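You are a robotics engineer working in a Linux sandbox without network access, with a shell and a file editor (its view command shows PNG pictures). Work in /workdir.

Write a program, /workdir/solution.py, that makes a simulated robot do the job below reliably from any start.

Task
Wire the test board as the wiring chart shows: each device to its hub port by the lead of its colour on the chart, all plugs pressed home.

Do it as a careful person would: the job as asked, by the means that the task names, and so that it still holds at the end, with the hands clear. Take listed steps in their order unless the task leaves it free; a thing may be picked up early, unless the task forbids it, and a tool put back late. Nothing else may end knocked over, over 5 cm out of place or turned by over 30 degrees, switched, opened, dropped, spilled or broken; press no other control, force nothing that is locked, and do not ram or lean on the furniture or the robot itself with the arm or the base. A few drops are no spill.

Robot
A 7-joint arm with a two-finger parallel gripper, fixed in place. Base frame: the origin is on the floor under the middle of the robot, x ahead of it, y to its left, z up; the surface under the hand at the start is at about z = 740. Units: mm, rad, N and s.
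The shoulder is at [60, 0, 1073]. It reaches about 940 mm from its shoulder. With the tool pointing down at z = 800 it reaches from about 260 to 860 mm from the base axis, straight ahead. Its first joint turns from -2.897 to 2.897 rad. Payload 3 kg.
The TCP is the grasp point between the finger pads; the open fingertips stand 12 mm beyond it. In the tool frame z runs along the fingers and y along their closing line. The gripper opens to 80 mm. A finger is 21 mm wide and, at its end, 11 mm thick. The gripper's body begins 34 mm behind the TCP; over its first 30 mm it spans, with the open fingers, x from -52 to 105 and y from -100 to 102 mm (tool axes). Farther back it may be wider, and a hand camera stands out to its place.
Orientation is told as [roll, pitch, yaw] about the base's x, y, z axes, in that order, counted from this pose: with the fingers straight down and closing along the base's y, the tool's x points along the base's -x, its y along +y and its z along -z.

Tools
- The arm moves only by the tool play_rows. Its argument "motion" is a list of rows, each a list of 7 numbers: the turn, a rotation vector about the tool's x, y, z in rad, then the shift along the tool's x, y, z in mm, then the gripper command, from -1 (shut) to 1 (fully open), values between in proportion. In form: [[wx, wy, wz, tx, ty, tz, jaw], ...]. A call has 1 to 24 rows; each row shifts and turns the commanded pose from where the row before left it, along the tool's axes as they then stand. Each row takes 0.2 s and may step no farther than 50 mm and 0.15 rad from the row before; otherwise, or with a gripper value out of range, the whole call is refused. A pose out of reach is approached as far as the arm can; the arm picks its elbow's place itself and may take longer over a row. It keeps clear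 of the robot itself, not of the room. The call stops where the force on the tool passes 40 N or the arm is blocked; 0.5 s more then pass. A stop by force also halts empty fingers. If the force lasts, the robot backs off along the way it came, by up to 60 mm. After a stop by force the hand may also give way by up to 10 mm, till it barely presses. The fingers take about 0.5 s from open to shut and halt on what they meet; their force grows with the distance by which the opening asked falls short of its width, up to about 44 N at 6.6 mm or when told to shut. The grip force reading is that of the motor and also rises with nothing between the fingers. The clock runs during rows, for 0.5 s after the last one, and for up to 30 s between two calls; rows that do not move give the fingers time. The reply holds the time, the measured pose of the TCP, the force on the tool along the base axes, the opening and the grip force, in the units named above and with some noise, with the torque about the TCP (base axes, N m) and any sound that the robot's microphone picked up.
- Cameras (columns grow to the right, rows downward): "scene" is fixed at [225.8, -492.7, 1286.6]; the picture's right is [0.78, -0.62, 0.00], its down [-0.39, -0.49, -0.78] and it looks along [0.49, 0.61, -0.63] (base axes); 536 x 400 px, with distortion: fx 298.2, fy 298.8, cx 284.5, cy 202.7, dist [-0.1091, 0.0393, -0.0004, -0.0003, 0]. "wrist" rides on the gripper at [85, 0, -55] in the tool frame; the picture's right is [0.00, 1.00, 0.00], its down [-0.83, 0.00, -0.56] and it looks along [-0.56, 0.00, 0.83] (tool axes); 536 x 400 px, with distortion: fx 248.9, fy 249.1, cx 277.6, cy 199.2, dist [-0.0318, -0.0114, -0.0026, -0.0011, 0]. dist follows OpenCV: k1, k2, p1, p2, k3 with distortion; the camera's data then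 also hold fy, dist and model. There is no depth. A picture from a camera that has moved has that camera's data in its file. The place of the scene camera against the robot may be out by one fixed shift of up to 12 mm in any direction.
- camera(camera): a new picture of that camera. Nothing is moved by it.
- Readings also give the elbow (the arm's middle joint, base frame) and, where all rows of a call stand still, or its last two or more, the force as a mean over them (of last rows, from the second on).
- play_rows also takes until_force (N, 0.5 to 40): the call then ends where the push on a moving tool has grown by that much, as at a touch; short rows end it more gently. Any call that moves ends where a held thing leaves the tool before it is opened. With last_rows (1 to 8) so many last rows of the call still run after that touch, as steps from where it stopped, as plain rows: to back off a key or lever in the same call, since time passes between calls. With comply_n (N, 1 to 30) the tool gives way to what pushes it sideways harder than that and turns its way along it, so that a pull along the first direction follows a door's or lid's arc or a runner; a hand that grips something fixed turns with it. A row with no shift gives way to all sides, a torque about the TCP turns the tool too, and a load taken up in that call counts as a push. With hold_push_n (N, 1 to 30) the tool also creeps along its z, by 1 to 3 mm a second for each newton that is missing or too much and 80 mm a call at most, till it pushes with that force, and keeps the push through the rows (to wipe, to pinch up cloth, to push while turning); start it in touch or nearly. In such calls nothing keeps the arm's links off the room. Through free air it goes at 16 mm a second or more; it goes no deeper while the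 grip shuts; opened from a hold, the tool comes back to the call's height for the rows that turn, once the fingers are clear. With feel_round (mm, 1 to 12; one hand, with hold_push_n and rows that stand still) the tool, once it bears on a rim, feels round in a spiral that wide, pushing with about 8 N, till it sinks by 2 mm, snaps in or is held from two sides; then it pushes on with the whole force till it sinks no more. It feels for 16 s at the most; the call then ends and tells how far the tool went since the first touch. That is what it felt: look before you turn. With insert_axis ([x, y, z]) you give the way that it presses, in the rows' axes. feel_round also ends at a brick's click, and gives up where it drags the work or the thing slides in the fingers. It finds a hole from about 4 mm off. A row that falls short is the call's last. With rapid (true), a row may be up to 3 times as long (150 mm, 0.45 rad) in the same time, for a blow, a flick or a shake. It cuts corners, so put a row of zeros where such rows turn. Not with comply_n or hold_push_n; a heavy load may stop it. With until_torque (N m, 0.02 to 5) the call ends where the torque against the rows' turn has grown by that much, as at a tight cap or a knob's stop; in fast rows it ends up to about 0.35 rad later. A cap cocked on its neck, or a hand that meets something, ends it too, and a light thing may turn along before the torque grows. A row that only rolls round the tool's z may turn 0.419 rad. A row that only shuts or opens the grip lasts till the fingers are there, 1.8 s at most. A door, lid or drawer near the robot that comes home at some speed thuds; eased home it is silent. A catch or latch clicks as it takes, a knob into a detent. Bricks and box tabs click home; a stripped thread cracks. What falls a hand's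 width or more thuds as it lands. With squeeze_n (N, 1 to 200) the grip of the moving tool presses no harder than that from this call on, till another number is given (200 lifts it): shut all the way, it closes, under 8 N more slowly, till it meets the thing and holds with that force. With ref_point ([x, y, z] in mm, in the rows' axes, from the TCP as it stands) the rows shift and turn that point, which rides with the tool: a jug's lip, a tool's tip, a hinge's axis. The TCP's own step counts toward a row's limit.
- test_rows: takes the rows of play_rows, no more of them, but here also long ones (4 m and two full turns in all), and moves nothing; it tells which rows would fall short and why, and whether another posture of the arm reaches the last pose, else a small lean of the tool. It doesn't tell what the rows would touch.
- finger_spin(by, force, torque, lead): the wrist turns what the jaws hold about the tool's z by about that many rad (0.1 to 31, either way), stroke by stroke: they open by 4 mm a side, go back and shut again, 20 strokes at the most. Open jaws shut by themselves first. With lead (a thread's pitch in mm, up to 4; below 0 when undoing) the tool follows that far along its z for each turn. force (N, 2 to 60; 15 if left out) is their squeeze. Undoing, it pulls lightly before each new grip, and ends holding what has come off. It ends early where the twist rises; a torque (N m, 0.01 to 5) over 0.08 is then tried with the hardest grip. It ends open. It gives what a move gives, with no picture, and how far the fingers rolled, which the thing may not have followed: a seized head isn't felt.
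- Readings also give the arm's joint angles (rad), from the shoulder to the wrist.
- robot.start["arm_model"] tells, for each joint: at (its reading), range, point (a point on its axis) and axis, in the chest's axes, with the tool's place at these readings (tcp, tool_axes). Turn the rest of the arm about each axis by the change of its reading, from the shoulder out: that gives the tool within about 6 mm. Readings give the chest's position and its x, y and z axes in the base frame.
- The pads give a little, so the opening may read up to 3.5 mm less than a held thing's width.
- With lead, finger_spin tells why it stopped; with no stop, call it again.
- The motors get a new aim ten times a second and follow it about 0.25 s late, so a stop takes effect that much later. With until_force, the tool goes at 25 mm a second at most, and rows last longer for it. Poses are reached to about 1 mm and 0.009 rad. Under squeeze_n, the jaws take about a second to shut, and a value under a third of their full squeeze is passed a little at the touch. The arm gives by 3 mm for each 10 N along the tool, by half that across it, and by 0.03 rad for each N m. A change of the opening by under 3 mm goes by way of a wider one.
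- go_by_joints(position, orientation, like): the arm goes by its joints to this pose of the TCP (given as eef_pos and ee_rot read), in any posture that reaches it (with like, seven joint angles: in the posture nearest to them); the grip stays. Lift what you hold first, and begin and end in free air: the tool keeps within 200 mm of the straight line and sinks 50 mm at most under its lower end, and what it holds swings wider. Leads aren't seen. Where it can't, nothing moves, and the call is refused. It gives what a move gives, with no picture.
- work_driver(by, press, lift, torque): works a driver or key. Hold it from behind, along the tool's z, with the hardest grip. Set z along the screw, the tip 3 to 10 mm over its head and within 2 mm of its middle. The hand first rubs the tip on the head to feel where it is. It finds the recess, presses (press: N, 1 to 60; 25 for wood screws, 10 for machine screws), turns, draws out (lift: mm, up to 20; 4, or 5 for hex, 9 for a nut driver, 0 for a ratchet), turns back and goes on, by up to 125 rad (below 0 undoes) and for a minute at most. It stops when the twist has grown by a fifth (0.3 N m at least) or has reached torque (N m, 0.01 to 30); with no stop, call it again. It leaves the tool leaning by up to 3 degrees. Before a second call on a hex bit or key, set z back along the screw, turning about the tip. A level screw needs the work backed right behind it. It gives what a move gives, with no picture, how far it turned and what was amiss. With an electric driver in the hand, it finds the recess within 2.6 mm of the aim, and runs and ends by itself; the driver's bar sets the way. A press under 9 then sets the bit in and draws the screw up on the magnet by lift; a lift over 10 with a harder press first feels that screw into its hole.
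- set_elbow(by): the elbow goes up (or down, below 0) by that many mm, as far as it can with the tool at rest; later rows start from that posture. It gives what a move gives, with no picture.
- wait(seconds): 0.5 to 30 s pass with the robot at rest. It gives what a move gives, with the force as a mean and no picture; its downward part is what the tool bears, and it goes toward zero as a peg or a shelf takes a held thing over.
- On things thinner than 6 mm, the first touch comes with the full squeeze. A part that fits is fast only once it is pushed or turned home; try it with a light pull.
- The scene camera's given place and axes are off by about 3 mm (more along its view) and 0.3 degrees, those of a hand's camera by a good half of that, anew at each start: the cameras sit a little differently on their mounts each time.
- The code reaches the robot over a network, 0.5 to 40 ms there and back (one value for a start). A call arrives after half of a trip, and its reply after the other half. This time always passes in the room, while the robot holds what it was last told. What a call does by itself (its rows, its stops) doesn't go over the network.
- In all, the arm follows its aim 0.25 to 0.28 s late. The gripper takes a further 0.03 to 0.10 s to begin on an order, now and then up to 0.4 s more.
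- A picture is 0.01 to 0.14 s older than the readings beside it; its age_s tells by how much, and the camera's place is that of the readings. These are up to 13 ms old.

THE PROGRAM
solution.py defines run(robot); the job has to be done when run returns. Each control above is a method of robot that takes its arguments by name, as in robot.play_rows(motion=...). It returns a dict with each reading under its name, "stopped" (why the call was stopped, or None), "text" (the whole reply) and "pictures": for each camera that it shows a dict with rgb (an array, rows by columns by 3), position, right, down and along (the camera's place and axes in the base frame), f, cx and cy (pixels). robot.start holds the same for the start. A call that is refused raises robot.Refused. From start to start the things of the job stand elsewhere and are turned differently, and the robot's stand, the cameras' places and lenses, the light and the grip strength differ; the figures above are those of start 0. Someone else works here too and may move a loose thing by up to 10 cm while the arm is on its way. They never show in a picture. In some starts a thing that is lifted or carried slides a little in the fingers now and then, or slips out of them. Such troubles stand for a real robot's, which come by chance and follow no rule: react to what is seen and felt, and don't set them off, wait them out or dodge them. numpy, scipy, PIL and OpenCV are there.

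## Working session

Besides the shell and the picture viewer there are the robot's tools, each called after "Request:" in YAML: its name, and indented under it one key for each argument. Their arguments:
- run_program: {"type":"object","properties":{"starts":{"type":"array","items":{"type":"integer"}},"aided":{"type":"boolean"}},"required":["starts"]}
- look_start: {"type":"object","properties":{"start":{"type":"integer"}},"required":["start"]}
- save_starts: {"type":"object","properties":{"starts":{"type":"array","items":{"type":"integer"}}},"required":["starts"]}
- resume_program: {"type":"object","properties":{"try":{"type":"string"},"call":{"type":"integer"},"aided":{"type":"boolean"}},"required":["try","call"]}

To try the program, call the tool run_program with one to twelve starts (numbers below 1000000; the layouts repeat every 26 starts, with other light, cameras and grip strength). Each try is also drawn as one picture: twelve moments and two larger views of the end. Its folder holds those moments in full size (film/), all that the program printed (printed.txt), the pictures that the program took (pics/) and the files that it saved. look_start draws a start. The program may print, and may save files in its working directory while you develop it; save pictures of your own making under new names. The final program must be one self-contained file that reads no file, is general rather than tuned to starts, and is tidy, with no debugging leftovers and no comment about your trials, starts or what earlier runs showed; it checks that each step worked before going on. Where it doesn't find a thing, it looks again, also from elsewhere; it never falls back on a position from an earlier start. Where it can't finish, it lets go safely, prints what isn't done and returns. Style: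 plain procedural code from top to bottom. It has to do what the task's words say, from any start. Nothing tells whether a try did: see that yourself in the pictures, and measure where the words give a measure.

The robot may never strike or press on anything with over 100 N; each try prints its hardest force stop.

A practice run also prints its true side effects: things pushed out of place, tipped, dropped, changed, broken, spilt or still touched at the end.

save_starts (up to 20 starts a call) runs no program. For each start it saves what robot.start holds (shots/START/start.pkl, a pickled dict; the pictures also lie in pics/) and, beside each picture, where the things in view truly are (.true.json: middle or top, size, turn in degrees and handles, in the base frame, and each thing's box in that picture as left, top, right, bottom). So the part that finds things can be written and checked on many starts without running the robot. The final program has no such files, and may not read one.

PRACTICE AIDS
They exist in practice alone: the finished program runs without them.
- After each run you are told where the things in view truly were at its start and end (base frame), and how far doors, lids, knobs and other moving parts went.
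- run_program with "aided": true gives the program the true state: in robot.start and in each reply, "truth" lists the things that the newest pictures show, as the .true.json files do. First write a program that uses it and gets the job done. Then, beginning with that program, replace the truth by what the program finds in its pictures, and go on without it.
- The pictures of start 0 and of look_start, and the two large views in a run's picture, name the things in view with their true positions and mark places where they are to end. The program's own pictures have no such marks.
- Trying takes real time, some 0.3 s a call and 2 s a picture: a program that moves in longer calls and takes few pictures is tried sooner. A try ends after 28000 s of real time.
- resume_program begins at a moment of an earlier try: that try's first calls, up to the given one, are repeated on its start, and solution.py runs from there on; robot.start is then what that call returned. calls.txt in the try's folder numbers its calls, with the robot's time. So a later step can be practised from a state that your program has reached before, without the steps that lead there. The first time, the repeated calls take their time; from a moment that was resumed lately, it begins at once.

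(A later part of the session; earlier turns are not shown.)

```bash
cd /workdir && ls && wc -l src/*.py hook.py && cat src/a_head.py src/b_geom.py src/c_motion.py
```

```text
base.py
brief.sh
cam.py
dbg.py
dev.py
e1.py
e2.py
e3.py
e4.py
e5.py
e6.py
e7.py
e8.py
ed.py
hook.py
kin.py
lg.sh
mk.sh
montage.py
p_board.py
pics
runs
sh.py
shots
show.py
showtag.py
solution.py
src
start0
t_acc.py
t_board.py
t_board2.py
t_board3.py
t_col.py
t_cross.py
t_hand.py
t_plan.py
t_plug.py
v
   39 src/a_head.py
   89 src/b_geom.py
   96 src/c_motion.py
  153 src/d_board.py
  169 src/e_plug.py
   44 src/f_hand.py
  169 src/g_plan.py
  221 src/h_job.py
   40 hook.py
 1020 total
"""Wire the test board as its chart shows, guided by the wrist camera and by touch."""
import itertools

import cv2
import numpy as np
from scipy.optimize import least_squares
from scipy.spatial.transform import Rotation

UP = np.array([0.0, 0.0, 1.0])
FINGERS_DOWN = np.diag([-1.0, 1.0, -1.0])
SHOULDER = np.array([60.0, 0.0, 1073.0])
CAMERA = np.array([85.0, 0.0, -55.0])

# The board's frame: u to the right, v to the back, h up from the table; mm.
BOX_TOP = 36.5
DEVICES = ("STOP", "GATE", "VALVE", "LAMP")
SOCKETS = {"STOP": (-220, -6), "GATE": (-140, -6), "port 1": (-69, 0), "port 2": (-23, 0),
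           "port 3": (23, 0), "port 4": (69, 0), "VALVE": (140, -6), "LAMP": (220, -6)}
COLOURS = ("red", "yellow", "blue", "white")

# A plug, along its axis from its middle.
PLUG_RADIUS = 7.4
PLUG_TIP = 26.0
SEATED = 52.0

GRIP_PITCH = 48.0       # of the plug against the tool's x, for plugging in
LEAD_SPAN = 400.0       # from plug to plug of a loose lead
TETHER_SPAN = 280.0     # from a seated plug to the other one on the table
CHART_ROWS = (205, 149, 93, 37)

TABLE_HEIGHT = 740.0
TRAVEL_HEIGHT = 200.0
CARRY_HEIGHT = 95.0
# Camera places in the board's frame: u, v, h, the tool's lean and its turn.
BOARD_VIEWS = ((120, -120, 250, 20, 80), (90, -130, 130, -36), (-90, -130, 130, -36), (-120, -120, 250, 20, -80))
SURVEY_VIEWS = ((-130, -170, 340, 14), (0, -210, 370, 8), (130, -170, 340, 14))
SEARCH_VIEWS = ((-330, -170, 320, 14), (-190, -70, 260, 22), (0, -60, 260, 24), (190, -70, 260, 22), (330, -170, 320, 14))

state = {}


# ---------------------------------------------------------------- geometry

def unit(v):
    return v / np.maximum(np.linalg.norm(v, axis=-1, keepdims=True), 1e-9)


def heading(degrees, pitch=0.0):
    a, b = np.broadcast_arrays(np.radians(degrees), np.radians(pitch))
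    return np.stack([np.cos(a) * np.cos(b), np.sin(a) * np.cos(b), np.sin(b)], -1)


def azimuth(v):
    return np.degrees(np.arctan2(v[..., 1], v[..., 0]))


def angle(a, b):
    return np.degrees(np.arccos(np.clip(np.sum(unit(a) * unit(b), -1), -1, 1)))


def tool_axes(yaw, lean, roll=0.0):
    """The tool's axes as columns; a positive lean raises the camera's side."""
    return Rotation.from_euler("ZYX", np.stack(np.broadcast_arrays(yaw, lean, roll), -1), degrees=True).as_matrix() @ FINGERS_DOWN


def board_axes(yaw):
    return np.array([heading(yaw - 90), heading(yaw), UP])


def from_board(*uvh):
    return state["origin"] + np.stack(np.broadcast_arrays(*uvh), -1) @ board_axes(state["yaw"])


def to_board(points):
    return (points - state["origin"]) @ board_axes(state["yaw"]).T


def project(view, points):
    x, y, depth = np.tensordot(view["axes"], points - view["position"], (1, -1))
    depth = np.maximum(depth, 1e-3)
    x, y = x / depth, y / depth
    k1, k2, p1, p2, k3 = view["dist"]
    r2 = np.minimum(x * x + y * y, 3.0)
    radial = 1 + r2 * (k1 + r2 * (k2 + r2 * k3))
    column = view["f"] * (x * radial + 2 * p1 * x * y + p2 * (r2 + 2 * x * x)) + view["cx"]
    row = view["fy"] * (y * radial + p1 * (r2 + 2 * y * y) + 2 * p2 * x * y) + view["cy"]
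    return np.stack([column, row], -1)


def sight_line(view, pixel):
    lens = np.array([[view["f"], 0, view["cx"]], [0, view["fy"], view["cy"]], [0, 0, 1]])
    flat = cv2.undistortPoints(np.array([[pixel]], float), lens, np.array(view["dist"], float))
    return unit(np.append(flat, 1.0) @ view["axes"])


def sample(image, pixels, outside=0):
    """The image's values at a two-dimensional array of pixel positions."""
    return cv2.remap(image, pixels.astype(np.float32), None, cv2.INTER_LINEAR,
                     borderMode=cv2.BORDER_CONSTANT, borderValue=outside)


def grid(across, down):
    return np.meshgrid(np.arange(*across, dtype=float), np.arange(*down, dtype=float))


def correlate(image, template, noise=8.0):
    """Normalised correlation that stays low on blank ground."""
    template = ((template - template.mean()) / template.std()).astype(np.float32)
    h, w = template.shape
    image = image - image.mean()
    mean, square = (cv2.boxFilter(a, -1, (w, h), anchor=(0, 0))[:1 - h, :1 - w] for a in (image, image * image))
    spread = np.sqrt(np.maximum(square - mean * mean, 0) + noise ** 2)
    return cv2.matchTemplate(image, template / template.size, cv2.TM_CCORR) / spread


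def climb(score, start, spread, rounds=7, batch=160):
    """Random search for the best score near start; the spread shrinks to that of the best trials."""
    random = np.random.default_rng(0)
    best, factor = np.array(start, float), np.diag(spread)
    middle = best
    for _ in range(rounds):
        trials = np.vstack([best, middle, middle + random.standard_normal((batch, len(best))) @ factor])
        scores = score(trials)
        top = trials[np.argsort(-scores)[:batch // 8]]
        best, middle = top[0], top.mean(0)
        scatter = 0.75 * np.cov(top.T) + 0.25 * factor.T @ factor
        factor = np.linalg.cholesky(scatter + 1e-9 * np.eye(len(best))).T
    return best, scores.max()


# ---------------------------------------------------------------- moving and looking

def note(reply):
    state["tcp"] = np.array(reply["eef_pos"], float)
    state["tool"] = Rotation.from_euler("xyz", reply["ee_rot"]).as_matrix() @ FINGERS_DOWN
    state["opening"] = reply["opening"]
    return reply


def tool_angles(position, tool):
    """Yaw, lean and roll; the yaw is counted through the range that the last joint covers."""
    yaw, lean, roll = Rotation.from_matrix(tool @ FINGERS_DOWN).as_euler("ZYX", degrees=True)
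    gap = azimuth(position - SHOULDER) - 135
    return np.array([(yaw - gap) % 360 + gap, lean, roll])


def rows_through(poses, step, turn):
    rows, position, tool = [], state["tcp"], state["tool"]
    for goal, goal_tool in poses:
        start, first, last = position, tool_angles(position, tool), tool_angles(goal, goal_tool)
        count = int(max(np.linalg.norm(goal - start) / step, np.radians(np.linalg.norm(last - first)) / turn)) + 1
        for share in np.arange(1, count + 1) / count:
            ahead, turned = start + share * (goal - start), tool_axes(*(first + share * (last - first)))
            spin = Rotation.from_matrix(tool.T @ turned).as_rotvec()
            rows.append(np.r_[spin, tool.T @ (ahead - position), state["jaw"]].tolist())
            position, tool = ahead, turned
    return rows


def arrived(position, tool):
    return np.linalg.norm(state["tcp"] - position) < 6 and abs(state["tool"] - tool).max() < 0.05


def move(robot, poses, step=45.0, **options):
    """Moves through the poses; tells whether it got to the last one."""
    for way in (poses, poses[-1:]):
        rows = rows_through(way, step, 0.13)
        for i in range(0, len(rows), 24):
            if note(robot.play_rows(motion=rows[i:i + 24], **options))["stopped"]:
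                return False
        if arrived(*poses[-1]):
            return True
        say("   off", robot.n, state["tcp"] - poses[-1][0], abs(state["tool"] - poses[-1][1]).max(), robot.q)
    return False


def settle(robot, position, tool):
    """Takes out what a move left of its error."""
    for _ in range(3):
        if np.linalg.norm(state["tcp"] - position) > 0.6 and not move(robot, [(position, tool)]):
            return False
    return True


def set_jaws(robot, opening):
    state["jaw"] = opening / 40 - 1
    note(robot.play_rows(motion=[[0, 0, 0, 0, 0, 0, state["jaw"]]] * 3))


def at_height(position, height):
    return np.array([position[0], position[1], state["origin"][2] + height])


def route(position, tool, height):
    """Up to that height, the turn well before the board, across, and down to the pose."""
    ends = [at_height(p, max(height, to_board(p)[2])) for p in (state["tcp"], position)]
    turning = abs(tool - state["tool"]).max() > 0.4
    clear = [p - turning * max(to_board(p)[1] + 120, 0) * heading(state["yaw"]) for p in ends]
    poses = [(ends[0], state["tool"]), (clear[0], state["tool"]), (clear[1], tool), (ends[1], tool), (position, tool)]
    return [pose for i, pose in enumerate(poses) if i in (2, 4) or np.linalg.norm(pose[0] - poses[i - 1][0]) > 1]


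def reachable(robot, poses):
    return robot.test_rows(motion=rows_through(poses, 250.0, 0.6))["text"].startswith("every row is in reach")


def look(robot):
    """A wrist picture taken at rest, with the camera's corrected place."""
    note(robot.wait(seconds=0.5))
    view = dict(robot.camera(camera="wrist")["pictures"]["wrist"], tcp=state["tcp"], tool=state["tool"])
    view["position"] = np.array(view["position"], float)
    view["axes"] = np.array([view["right"], view["down"], view["along"]], float)
    view["grey"] = view["rgb"].astype(np.float32).mean(2)
    column, row = grid((view["grey"].shape[1],), (view["grey"].shape[0],))
    between_fingers = (abs(column - view["cx"]) < 1.15 * state["opening"] - 4) & (row < view["cy"] + 175)
    view["open"] = ((row < view["cy"] + 62) | between_fingers).astype(np.float32)
    return corrected(view, state["camera error"])


def look_from(robot, u, v, h, lean, turn=0):
    """A picture with the camera at that place in the board's frame."""
    tool = tool_axes(state["yaw"] + turn, lean)
    move(robot, route(from_board(u, v, h) - tool @ CAMERA, tool, TRAVEL_HEIGHT))
    return look(robot)
```

```bash
cd /workdir && cat src/g_plan.py src/h_job.py
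```

```text
# ---------------------------------------------------------------- maps and plans

MAP_U, MAP_V = grid((-560, 561, 2), (-440, 441, 2))


def on_map(layer, points):
    return sample(layer, (to_board(points)[..., :2] - (MAP_U[0, 0], MAP_V[0, 0])) / 2)


def widen(layer, mm):
    return cv2.dilate(layer, cv2.getStructuringElement(cv2.MORPH_ELLIPSE, (mm + 1, mm + 1)))


def distance_from(mask):
    return 2 * cv2.distanceTransform((~mask).astype(np.uint8), cv2.DIST_L2, 5)


def map_board(seated):
    """A map of the heights of the board, its devices, the seated plugs and the chart."""
    heights = 6.0 * ((abs(MAP_U) < 271) & (MAP_V > -51) & (MAP_V < 67))
    heights[(abs(MAP_U) < 95) & (abs(MAP_V) < 32)] = BOX_TOP
    for (u, _), fitting in zip(map(SOCKETS.get, DEVICES), (60, 54, 58, 66)):
        heights[(abs(MAP_U - u) < 28) & (MAP_V > -37) & (MAP_V < 51)] = BOX_TOP
        heights[(abs(MAP_U - u) < 19) & (MAP_V > 15) & (MAP_V < 52)] = fitting
    for u, v in map(SOCKETS.get, seated):
        heights[np.hypot(MAP_U - u, MAP_V - v) < 8] = 79
    u, v, yaw = state["chart"]
    across, back = (heading(yaw + a)[0] * (MAP_U - u) + heading(yaw + a)[1] * (MAP_V - v) for a in (0, 90))
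    return np.maximum(heights, (abs(across) < 215) * np.clip(1.73 * (back + 8), 0, 275)).astype(np.float32)


def map_plugs(plugs):
    heights = np.zeros(MAP_U.shape, np.float32)
    for plug, (s, radius) in itertools.product(plugs, ((-22, 4), (-10, 7), (-3, 7), (4, 7), (11, 7), (22, 4))):
        u, v, h = to_board(plug["middle"] + s * plug["axis"])
        inside = np.hypot(MAP_U - u, MAP_V - v) < radius + 1
        heights[inside] = np.maximum(heights[inside], h + radius)
    return heights


def map_table(views, board, plugs):
    """Maps of the heights of all that must not be touched, of the way to the table's edge and of each cable."""
    pixels = [project(view, from_board(MAP_U, MAP_V, 3.0)) for view in views]
    seen = np.array([sample(view["open"], p) > 0.9 for view, p in zip(views, pixels)])

    def layers(shade):
        return np.sort([sample(shades(view)[shade], p) * s for view, p, s in zip(views, pixels, seen)], 0)

    bare = layers("table")[-1] > 0.5
    count, patches, stats, _ = cv2.connectedComponentsWithStats(bare.astype(np.uint8))
    wide = np.isin(patches, 1 + np.flatnonzero(stats[1:count, cv2.CC_STAT_AREA] > 1500))
    top = cv2.fillConvexPoly(np.zeros(bare.shape, np.uint8), cv2.convexHull(np.argwhere(wide)[:, ::-1]), 1) > 0
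    covered = top & ~bare & seen.any(0) & ~((abs(MAP_U) < 280) & (MAP_V > -62)) & (widen(map_plugs(plugs), 4) == 0)
    bulky = distance_from(distance_from(~covered) > 9.5) < 13
    cables = {colour: layers(colour)[-2] * (top & ~bulky & ((abs(MAP_U) > 300) | (MAP_V < -42))) for colour in COLOURS}
    cables["white"] *= widen(board, 4) == 0
    return {"solid": np.maximum(board, np.float32(32) * bulky), "edge": distance_from(~top), "cables": cables}


def lies_over(upper, lower):
    """How clearly one cable's map fills a gap in the other's."""
    points = np.argwhere(upper > 0.6)[:, None, ::-1]
    if len(points) == 0:
        return 0.0
    ways = heading(np.arange(0, 180, 6))[:, :2]
    ends = [np.min([sample(lower, points + k * ways) for k in (-far, -near, near, far)], 0).max(1)
            for near, far in ((3.5, 5.5), (7, 9), (11, 13))]
    gap = np.max(ends, 0) - sample(widen(lower, 2), points)[:, 0]
    return float(gap.max())


def clutter(maps, plugs, own):
    """Heights of the other leads' cables and of all loose plugs but this one."""
    cables = np.max([maps["cables"][colour] for colour in COLOURS if colour != own["colour"]], 0) > 0.5
    cables &= widen(map_plugs([own]), 2) == 0
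    return np.maximum(np.float32(5) * cables, map_plugs([plug for plug in plugs if plug is not own]))


def hand_points(opening):
    """Points on the fingers, with the way they close, and on the rest of the hand; in the tool's axes."""
    fingers = [(x, side * y, z) for x in (-10.5, 0, 10.5) for side in (-1, 1) for z in (12, 2)
               for y in (9, opening / 2, opening / 2 + 5.5, opening / 2 + 11)]
    fingers += [(x, side * (opening / 2 + y), z) for x in (-11, 11) for side in (-1, 1)
                for y, z in ((16, -10), (20, -17), (25, -25), (30, -33))]
    body = [(x, y, z) for x, z in ((-20, -36), (0, -36), (20, -36), (-28, -65), (28, -65)) for y in range(-100, 101, 20)]
    body += [(x, y, z) for x, z in ((-52, -58), (-52, -80), (-52, -100), (65, -45), (85, -45), (103, -43))
             for y in (-24, 0, 24)]
    body += [(*(55 * heading(a)[:2]), z) for a in range(0, 360, 30) for z in (-110, -160, -210, -260)]
    return np.array(fingers, float), np.array(body, float)


def headroom(layer, tcps, tools, points):
    """For each hand pose, the least height of the points over the map."""
    placed = tcps[:, None] + points @ tools.transpose(0, 2, 1)
    return (placed[..., 2] - state["origin"][2] - on_map(layer, placed)).min(1)


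def grip_places(middle, axis, tools, along, depth):
    """The TCPs with which the fingertips reach that deep past the plug's axis."""
    inward = unit(tools[..., 2] - (tools[..., 2] @ axis)[..., None] * axis)
    corner = 12 * np.sum(tools[..., 2] * inward, -1) + 10.5 * abs(np.sum(tools[..., 0] * inward, -1))
    return middle + np.multiply.outer(along, axis) + (depth - corner)[..., None] * inward


def suits_arm(tcps, tools, margin=0.0):
    """Whether the wrist is within the arm's reach and the hand's yaw within the last joint's range."""
    flange = tcps - 207 * tools[..., 2] - SHOULDER
    along = np.sum(flange * tools[..., 2], -1)
    wrist = np.hypot(along, np.sqrt(np.sum(flange * flange, -1) - along * along) - 88)
    return (wrist < 705 - margin) & (abs(wrist_twist(tcps, tools)) < 150 - margin)


def wrist_twist(tcps, tools):
    """Degrees from the middle of the last joint's range."""
    return (azimuth(tools[..., 1]) - azimuth(tcps - SHOULDER) + 45) % 360 - 180


def plan_grips(maps, plugs, plug):
    """Ways to take the plug, cheapest first. A slanted grip serves to plug it in, any other only to lay it elsewhere."""
    soft, near, far = clutter(maps, plugs, plug), maps["solid"], widen(maps["solid"], 8)
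    axis, dip = plug["axis"], 90 - angle(plug["axis"], -UP)
    slanted = [(180, min(GRIP_PITCH - less - dip, 52), roll, -4.5, 6.7) for less in (0, 4) for roll in (0, -2, 2)]
    plain = itertools.product((0, 180), (0, 18, 32, -12), (0, -7, 7, -13, 13, -19, 19, -30, 30), (-3, 7, -9),
                              (6.7, 5, 3.5, 2, 0.7))
    flip, lean, roll, along, depth = np.array(slanted + list(plain), float).T
    direct = (np.arange(len(flip)) < len(slanted)) & (abs(lean + dip - GRIP_PITCH) < 6)
    tools = Rotation.from_rotvec(np.radians(roll)[:, None] * axis).as_matrix() @ tool_axes(azimuth(axis) + flip, lean)
    tcps = grip_places(plug["middle"], axis, tools, along, depth)
    base = (np.where(direct, 0, 40) + abs(lean - direct * lean[0]) / 4 + abs(roll) / 3 + abs(along + 3) / 2
            + 5 * (6.7 - depth) + abs(wrist_twist(tcps, tools)) / 30)
    for place, tool in state["misses"]:
        if np.linalg.norm(place - plug["middle"]) < 15:
            base += 25 + 45 * (abs(tools - tool).max((1, 2)) < 0.25)
    grips = []
    for opening in (32, 21):
        fingers, body = hand_points(opening)
        free = (headroom(near, tcps, tools, fingers) > -0.3) & (headroom(far, tcps, tools, body) > 2) & suits_arm(tcps, tools)
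        snag = np.minimum(headroom(soft, tcps, tools, fingers), 0) + np.minimum(headroom(soft, tcps, tools, body) - 7, 0)
        grips += [{"cost": base[i] - 12 * snag[i] + (32 - opening) / 3, "tcp": tcps[i], "tool": tools[i], "opening": opening,
                   "along": along[i], "depth": depth[i], "direct": direct[i]} for i in np.flatnonzero(free)]
    return sorted(grips, key=lambda grip: grip["cost"])


def plan_spots(maps, plugs, plug, anchor, span):
    """Free places and bearings, best first, to lay the plug for a slanted grip; its cable leads to the anchor."""
    u, v, veer = (a.ravel() for a in np.meshgrid(np.arange(-320, 321, 12), np.arange(-300, -99, 8), np.arange(-60, 61, 20)))
    middles = from_board(u, v, PLUG_RADIUS)
    length = np.linalg.norm((middles - anchor)[:, :2], axis=1)
    bearings = azimuth(middles - anchor) + veer
    keep = (length < span + 10) & (length > span - 170) & suits_arm(middles + 9 * UP, tool_axes(bearings + 180, GRIP_PITCH), 20)
    middles, length, bearings, veer = middles[keep], length[keep], bearings[keep], veer[keep]
    if len(middles) == 0:
        return []
    turns = Rotation.from_euler("z", bearings, degrees=True).as_matrix()
    slant = tool_axes(180, GRIP_PITCH)
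    tcps = middles + turns @ grip_places(np.zeros(3), heading(0), slant, -4.5, 6.7)
    spine = middles[:, None] + np.array([-45, -30, -15, 0, 15, 28])[:, None] * heading(bearings)[:, None]
    soft = clutter(maps, plugs, plug)
    room = (on_map(distance_from(soft > 0), spine) + (20, 14, 0, 0, 6, 12)).min(1)
    costs = (2 * np.maximum(36 - room, 0) + 3 * np.maximum(35 - on_map(maps["edge"], spine).min(1), 0)
             + abs(length - span + 35) / 4 + abs(veer) / 3 + np.linalg.norm(middles - plug["middle"], axis=1) / 12)
    costs += 30 * (headroom(widen(soft, 10), tcps, turns @ slant, hand_points(32)[1]) < 7)
    for place in state["spots used"]:
        costs += 40 * (np.linalg.norm(middles - place, axis=1) < 40)
    for margin, fine in ((10, 500), (26, 20), (40, 8)):
        costs += fine * (headroom(widen(maps["solid"], margin), tcps, turns @ slant, np.vstack(hand_points(32))) < 0)
    return [(middles[i], bearings[i]) for i in np.argsort(costs)[:60] if costs[i] < 500]


# ---------------------------------------------------------------- handling

def holding():
    return 10.0 < state["opening"] < 16.5


def take(robot, views, maps, plugs, plug, grip):
    """Looks at the plug again from close by and grips it; gives its pose in the tool's axes, or None."""
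    set_jaws(robot, grip["opening"])
    if not move(robot, route(grip["tcp"] + 65 * UP, grip["tool"], TRAVEL_HEIGHT)):
        return None
    close = look(robot)
    fitted = refine_plug([close] if plug["flat"] else [close, *views], plug, plug["flat"], spread=1.5)
    say("  close", plug_score([close], plug["colour"], fitted["middle"][None], fitted["axis"][None])[0], fitted["middle"] - plug["middle"], angle(fitted["axis"], plug["axis"]), truth_of(fitted))
    if plug_score([close], plug["colour"], fitted["middle"][None], fitted["axis"][None])[0] < 0.62:
        return None
    tool = Rotation.from_rotvec(UP * np.cross(plug["axis"], fitted["axis"])[2]).as_matrix() @ grip["tool"]
    tcp = grip_places(fitted["middle"], fitted["axis"], tool, grip["along"], grip["depth"])
    if not (move(robot, [(tcp + 14 * UP, tool)], step=25, until_force=12) and settle(robot, tcp + 14 * UP, tool)):
        return None
    move(robot, [(tcp, tool)], step=4, until_force=8)
    if abs(state["tcp"][2] - tcp[2]) > 3.5 + max(grip["depth"] - 5, 0):
        return None
    settle(robot, tcp, tool)
    set_jaws(robot, 0)
    say("  gripped", state["opening"], state["tcp"] - tcp)
    if not holding():
        return None
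    middle = state["tool"].T @ (fitted["middle"] - state["tcp"]) * (1, 0, 1)
    return middle, unit(state["tool"].T @ fitted["axis"] * (1, 0, 1))


def let_go(robot, way):
    """Opens the fingers a little and draws the hand away."""
    set_jaws(robot, max(state["opening"] + 12, 26))
    move(robot, [(state["tcp"] + way, state["tool"])], step=20)


def lay_down(robot, held, spots):
    """Lays the held plug flat on the first of the spots that the arm reaches."""
    middle, axis = held
    pitch = np.degrees(np.arctan2(axis[2], axis[0]))
    backward = abs(pitch) > 90
    lean = np.clip((pitch + 180 * backward + 180) % 360 - 180, -12, 52)
    height = max(to_board(state["tcp"])[2] + 10, 50) if to_board(state["tcp"])[1] < -60 else CARRY_HEIGHT + 20
    for spot, bearing in spots:
        tool = tool_axes(bearing + 180 * (not backward), lean)
        lowest = min((hand_points(26)[0] @ tool[2]).min(), *(tool[2] @ (middle + s * axis) - 7.4 for s in (-14, 16)))
        tcp = at_height(spot - tool @ middle, 1 - lowest)
        poses = route(tcp + 12 * UP, tool, height)
        if suits_arm(tcp, tool) and reachable(robot, poses):
            state["spots used"].append(spot)
            say("  lay", to_board(spot), bearing - state["yaw"] + 90, lean)
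            if move(robot, poses, step=25):
                move(robot, [(tcp, tool)], step=4, until_force=6)
            break
    let_go(robot, 70 * UP)


def check_grip(robot, held):
    """Measures how the plug sits in the fingers; None if it is gone or can't be plugged in like that."""
    if not holding():
        return None
    middle, axis, quality = held_plug(look(robot), *held)
    say("  held", middle, 90 - angle(axis, UP), quality, truth_held())
    if angle(axis, held[1]) < 5 and np.linalg.norm(middle - held[0]) < 3.5:
        middle, axis = (middle + held[0]) / 2, axis + held[1]
    held[:] = middle * (1, 0, 1), unit(axis * (1, 0, 1))
    fingertip = (np.array([10.5, 0, 12]) - held[0]) @ held[1]
    return held if quality > 0.3 and 40 < 90 - angle(held[1], UP) < 60 and -2 < fingertip < 15.8 else None


def upright_pose(held, tip, turn=0):
    """The hand's pose, reaching in from the front, that holds the plug upright with its tip there."""
    tool = tool_axes(state["yaw"] + turn, -angle(held[1], UP))
    return tip - tool @ (held[0] + PLUG_TIP * held[1]), tool


def press_home(robot, held, hole):
    """Feels for the hole and presses; a plug that jams is rocked under the push. Tells whether it snapped in."""
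    def proud():
        return (state["tcp"] + state["tool"] @ (held[0] + PLUG_TIP * held[1]) - hole)[2] + 10

    still = [[0, 0, 0, 0, 0, 0, -1]]
    down = (state["tool"].T @ -UP).tolist()
    reply = note(robot.play_rows(motion=still * 24, hold_push_n=18, feel_round=7, insert_axis=down))
    say("  pressed", proud(), to_board(state["tcp"] + state["tool"] @ (held[0] + PLUG_TIP * held[1])) - to_board(hole))
    if "snap" not in reply["text"] and holding() and proud() < 7.5:
        rock = [[0, 0.02 * sign, 0, 0, 0, 0, -1] for sign in [1] * 6 + [-1] * 12 + [1] * 6]
        reply = note(robot.play_rows(motion=rock, hold_push_n=18, insert_axis=down,
                                     ref_point=(held[0] + 22 * held[1]).tolist()))
        say("  rocked", proud())
    return "snap" in reply["text"]


def plug_in(robot, held, socket):
    """Carries the held plug to the socket and presses it home; tells whether it snapped in."""
    hole, front = from_board(*SOCKETS[socket], BOX_TOP), -heading(state["yaw"])
    if not (move(robot, [(at_height(state["tcp"], CARRY_HEIGHT), state["tool"])], step=25) and check_grip(robot, held)):
        return False
    for turn in (0, 15, -15, 28, -28):
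        poses = route(*upright_pose(held, hole + 70 * front + 25 * UP, turn), CARRY_HEIGHT)
        if reachable(robot, poses + [upright_pose(held, hole - 10 * UP, turn)]):
            break
    if not move(robot, poses, step=30):
        return False
    for _ in range(3):
        if not (move(robot, [upright_pose(held, hole + 14 * UP, turn)], step=20) and check_grip(robot, held)):
            return False
        start = upright_pose(held, hole + 3 * UP, turn)
        if not (move(robot, [start], step=6) and settle(robot, *start)):
            return False
        if press_home(robot, held, hole):
            return True
        move(robot, [(state["tcp"] + 16 * UP, state["tool"])], step=4)
    return False


# ---------------------------------------------------------------- the job

def loose_plugs(views, board, wiring, seated):
    plugs = []
    for colour in COLOURS:
        places = [from_board(*SOCKETS[socket], SEATED) for socket in seated]
        wanted = sum(wiring[socket] == colour for socket in wiring if socket not in seated)
        found = [plug for plug in (find_plugs(views, colour) if wanted else [])
                 if plug["score"] > 0.7 and all(np.linalg.norm(plug["middle"] - place) > 15 for place in places)
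                 and to_board(plug["middle"])[2] > on_map(board, plug["middle"][None, None]).item() - 1]
        plugs += found[:wanted]
    return plugs


def choose(robot, maps, plugs, wiring, seated):
    """The plug to take next, with its grip: a lead that is begun comes first, one under another lead last."""
    options = []
    for plug in plugs:
        colour = plug["colour"]
        others = {other["colour"] for other in plugs} - {colour}
        buried = sum(lies_over(maps["cables"][c], maps["cables"][colour])
                     > max(0.35, lies_over(maps["cables"][colour], maps["cables"][c])) for c in others)
        begun = any(wiring[socket] == colour for socket in seated)
        grips = plan_grips(maps, plugs, plug)
        say("  plug", colour, to_board(plug["middle"]), int(azimuth(plug["axis"]) - state["yaw"] + 90), "flat" if plug["flat"] else int(angle(plug["axis"], -UP)), plug["score"], "buried", buried, [(int(g["cost"]), g["direct"]) for g in grips[:1]])
        extra = 120 * buried - 150 * begun + 200 * max(0.85 - plug["score"], 0)
        options += [(grip["cost"] + extra, plug, grip) for grip in grips[:4] + [grip for grip in grips[4:] if not grip["direct"]][:12:3]]
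    for _, plug, grip in sorted(options, key=lambda option: option[0]):
        if reachable(robot, route(grip["tcp"], grip["tool"], TRAVEL_HEIGHT)):
            return plug, grip
    return None, None


def work_on(robot, views, maps, plugs, plug, grip, wiring, seated):
    """Plugs that plug in, or lays it where it can be gripped for that."""
    sockets = [socket for socket in wiring if wiring[socket] == plug["colour"]]
    other_ends = [other["middle"] for other in plugs if other["colour"] == plug["colour"] and other is not plug]
    anchor, span = (other_ends or [plug["middle"] - 380 * plug["axis"]])[0], LEAD_SPAN
    for socket in set(sockets) & seated:
        anchor, span = from_board(*SOCKETS[socket], 0), TETHER_SPAN
    target = min(set(sockets) - seated, key=lambda s: abs(np.linalg.norm(from_board(*SOCKETS[s], 0) - anchor) - TETHER_SPAN))
    say("TAKE", robot.n, plug["colour"], to_board(plug["middle"]), "->", target if grip["direct"] else "aside", int(grip["cost"]), grip["opening"], grip["depth"], tool_angles(grip["tcp"], grip["tool"]))
    held = take(robot, views, maps, plugs, plug, grip)
    if held is None:
        state["misses"].append((plug["middle"], grip["tool"]))
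        let_go(robot, 40 * UP)
        return
    held = list(held)
    if grip["direct"] and plug_in(robot, held, target):
        let_go(robot, -70 * state["tool"][:, 2])
        rise = seated_plug([look(robot)], target, plug["colour"])
        say("  SEATED", target, state["dbg"])
        seated.add(target)
        move(robot, [(state["tcp"] - 80 * heading(state["yaw"]), state["tool"])])
    elif state["opening"] > 2:
        lay_down(robot, held, plan_spots(maps, plugs, plug, anchor, span))
    else:
        let_go(robot, 40 * UP)


def inspect(robot, wiring):
    """The sockets in which the right plug is seen to sit home."""
    views = [look_from(robot, u, -230, 170, -30) for u in (170, 0, -170)]
    good = set()
    for socket in wiring:
        rise = seated_plug(views, socket, wiring[socket])
        say("  inspect", socket, state["dbg"])
        if rise is not None and rise < 3:
            good.add(socket)
    return good


def run(robot):
    state.update({"jaw": 1.0, "camera error": np.zeros(6), "misses": [], "spots used": []})
    note(robot.start)
    views = find_board(robot)
    if views is None:
        print("Not done: the test board was not found.")
        return
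    learn_colours(views)
    wiring = read_chart(robot, views)
    if wiring is None:
        print("Not done: the wiring chart could not be read.")
        return
    seated, places = set(), SURVEY_VIEWS
    for _ in range(30):
        views = [look_from(robot, *place) for place in sorted(places, reverse=bool(to_board(state["tcp"])[0] > 0))]
        board = map_board(seated)
        plugs = loose_plugs(views, board, wiring, seated)
        maps = map_table(views, board, plugs)
        say("SURVEY", robot.n, len(LOG) - 2, int(robot.clock))
        plug, grip = choose(robot, maps, plugs, wiring, seated)
        if plug is not None:
            work_on(robot, views, maps, plugs, plug, grip, wiring, seated)
        elif places != SURVEY_VIEWS:
            break
        places = SURVEY_VIEWS + SEARCH_VIEWS * (plug is None)
        if len(seated) == len(wiring):
            break
    seated = inspect(robot, wiring)
    print("Not done:", sorted(set(wiring) - seated))
```

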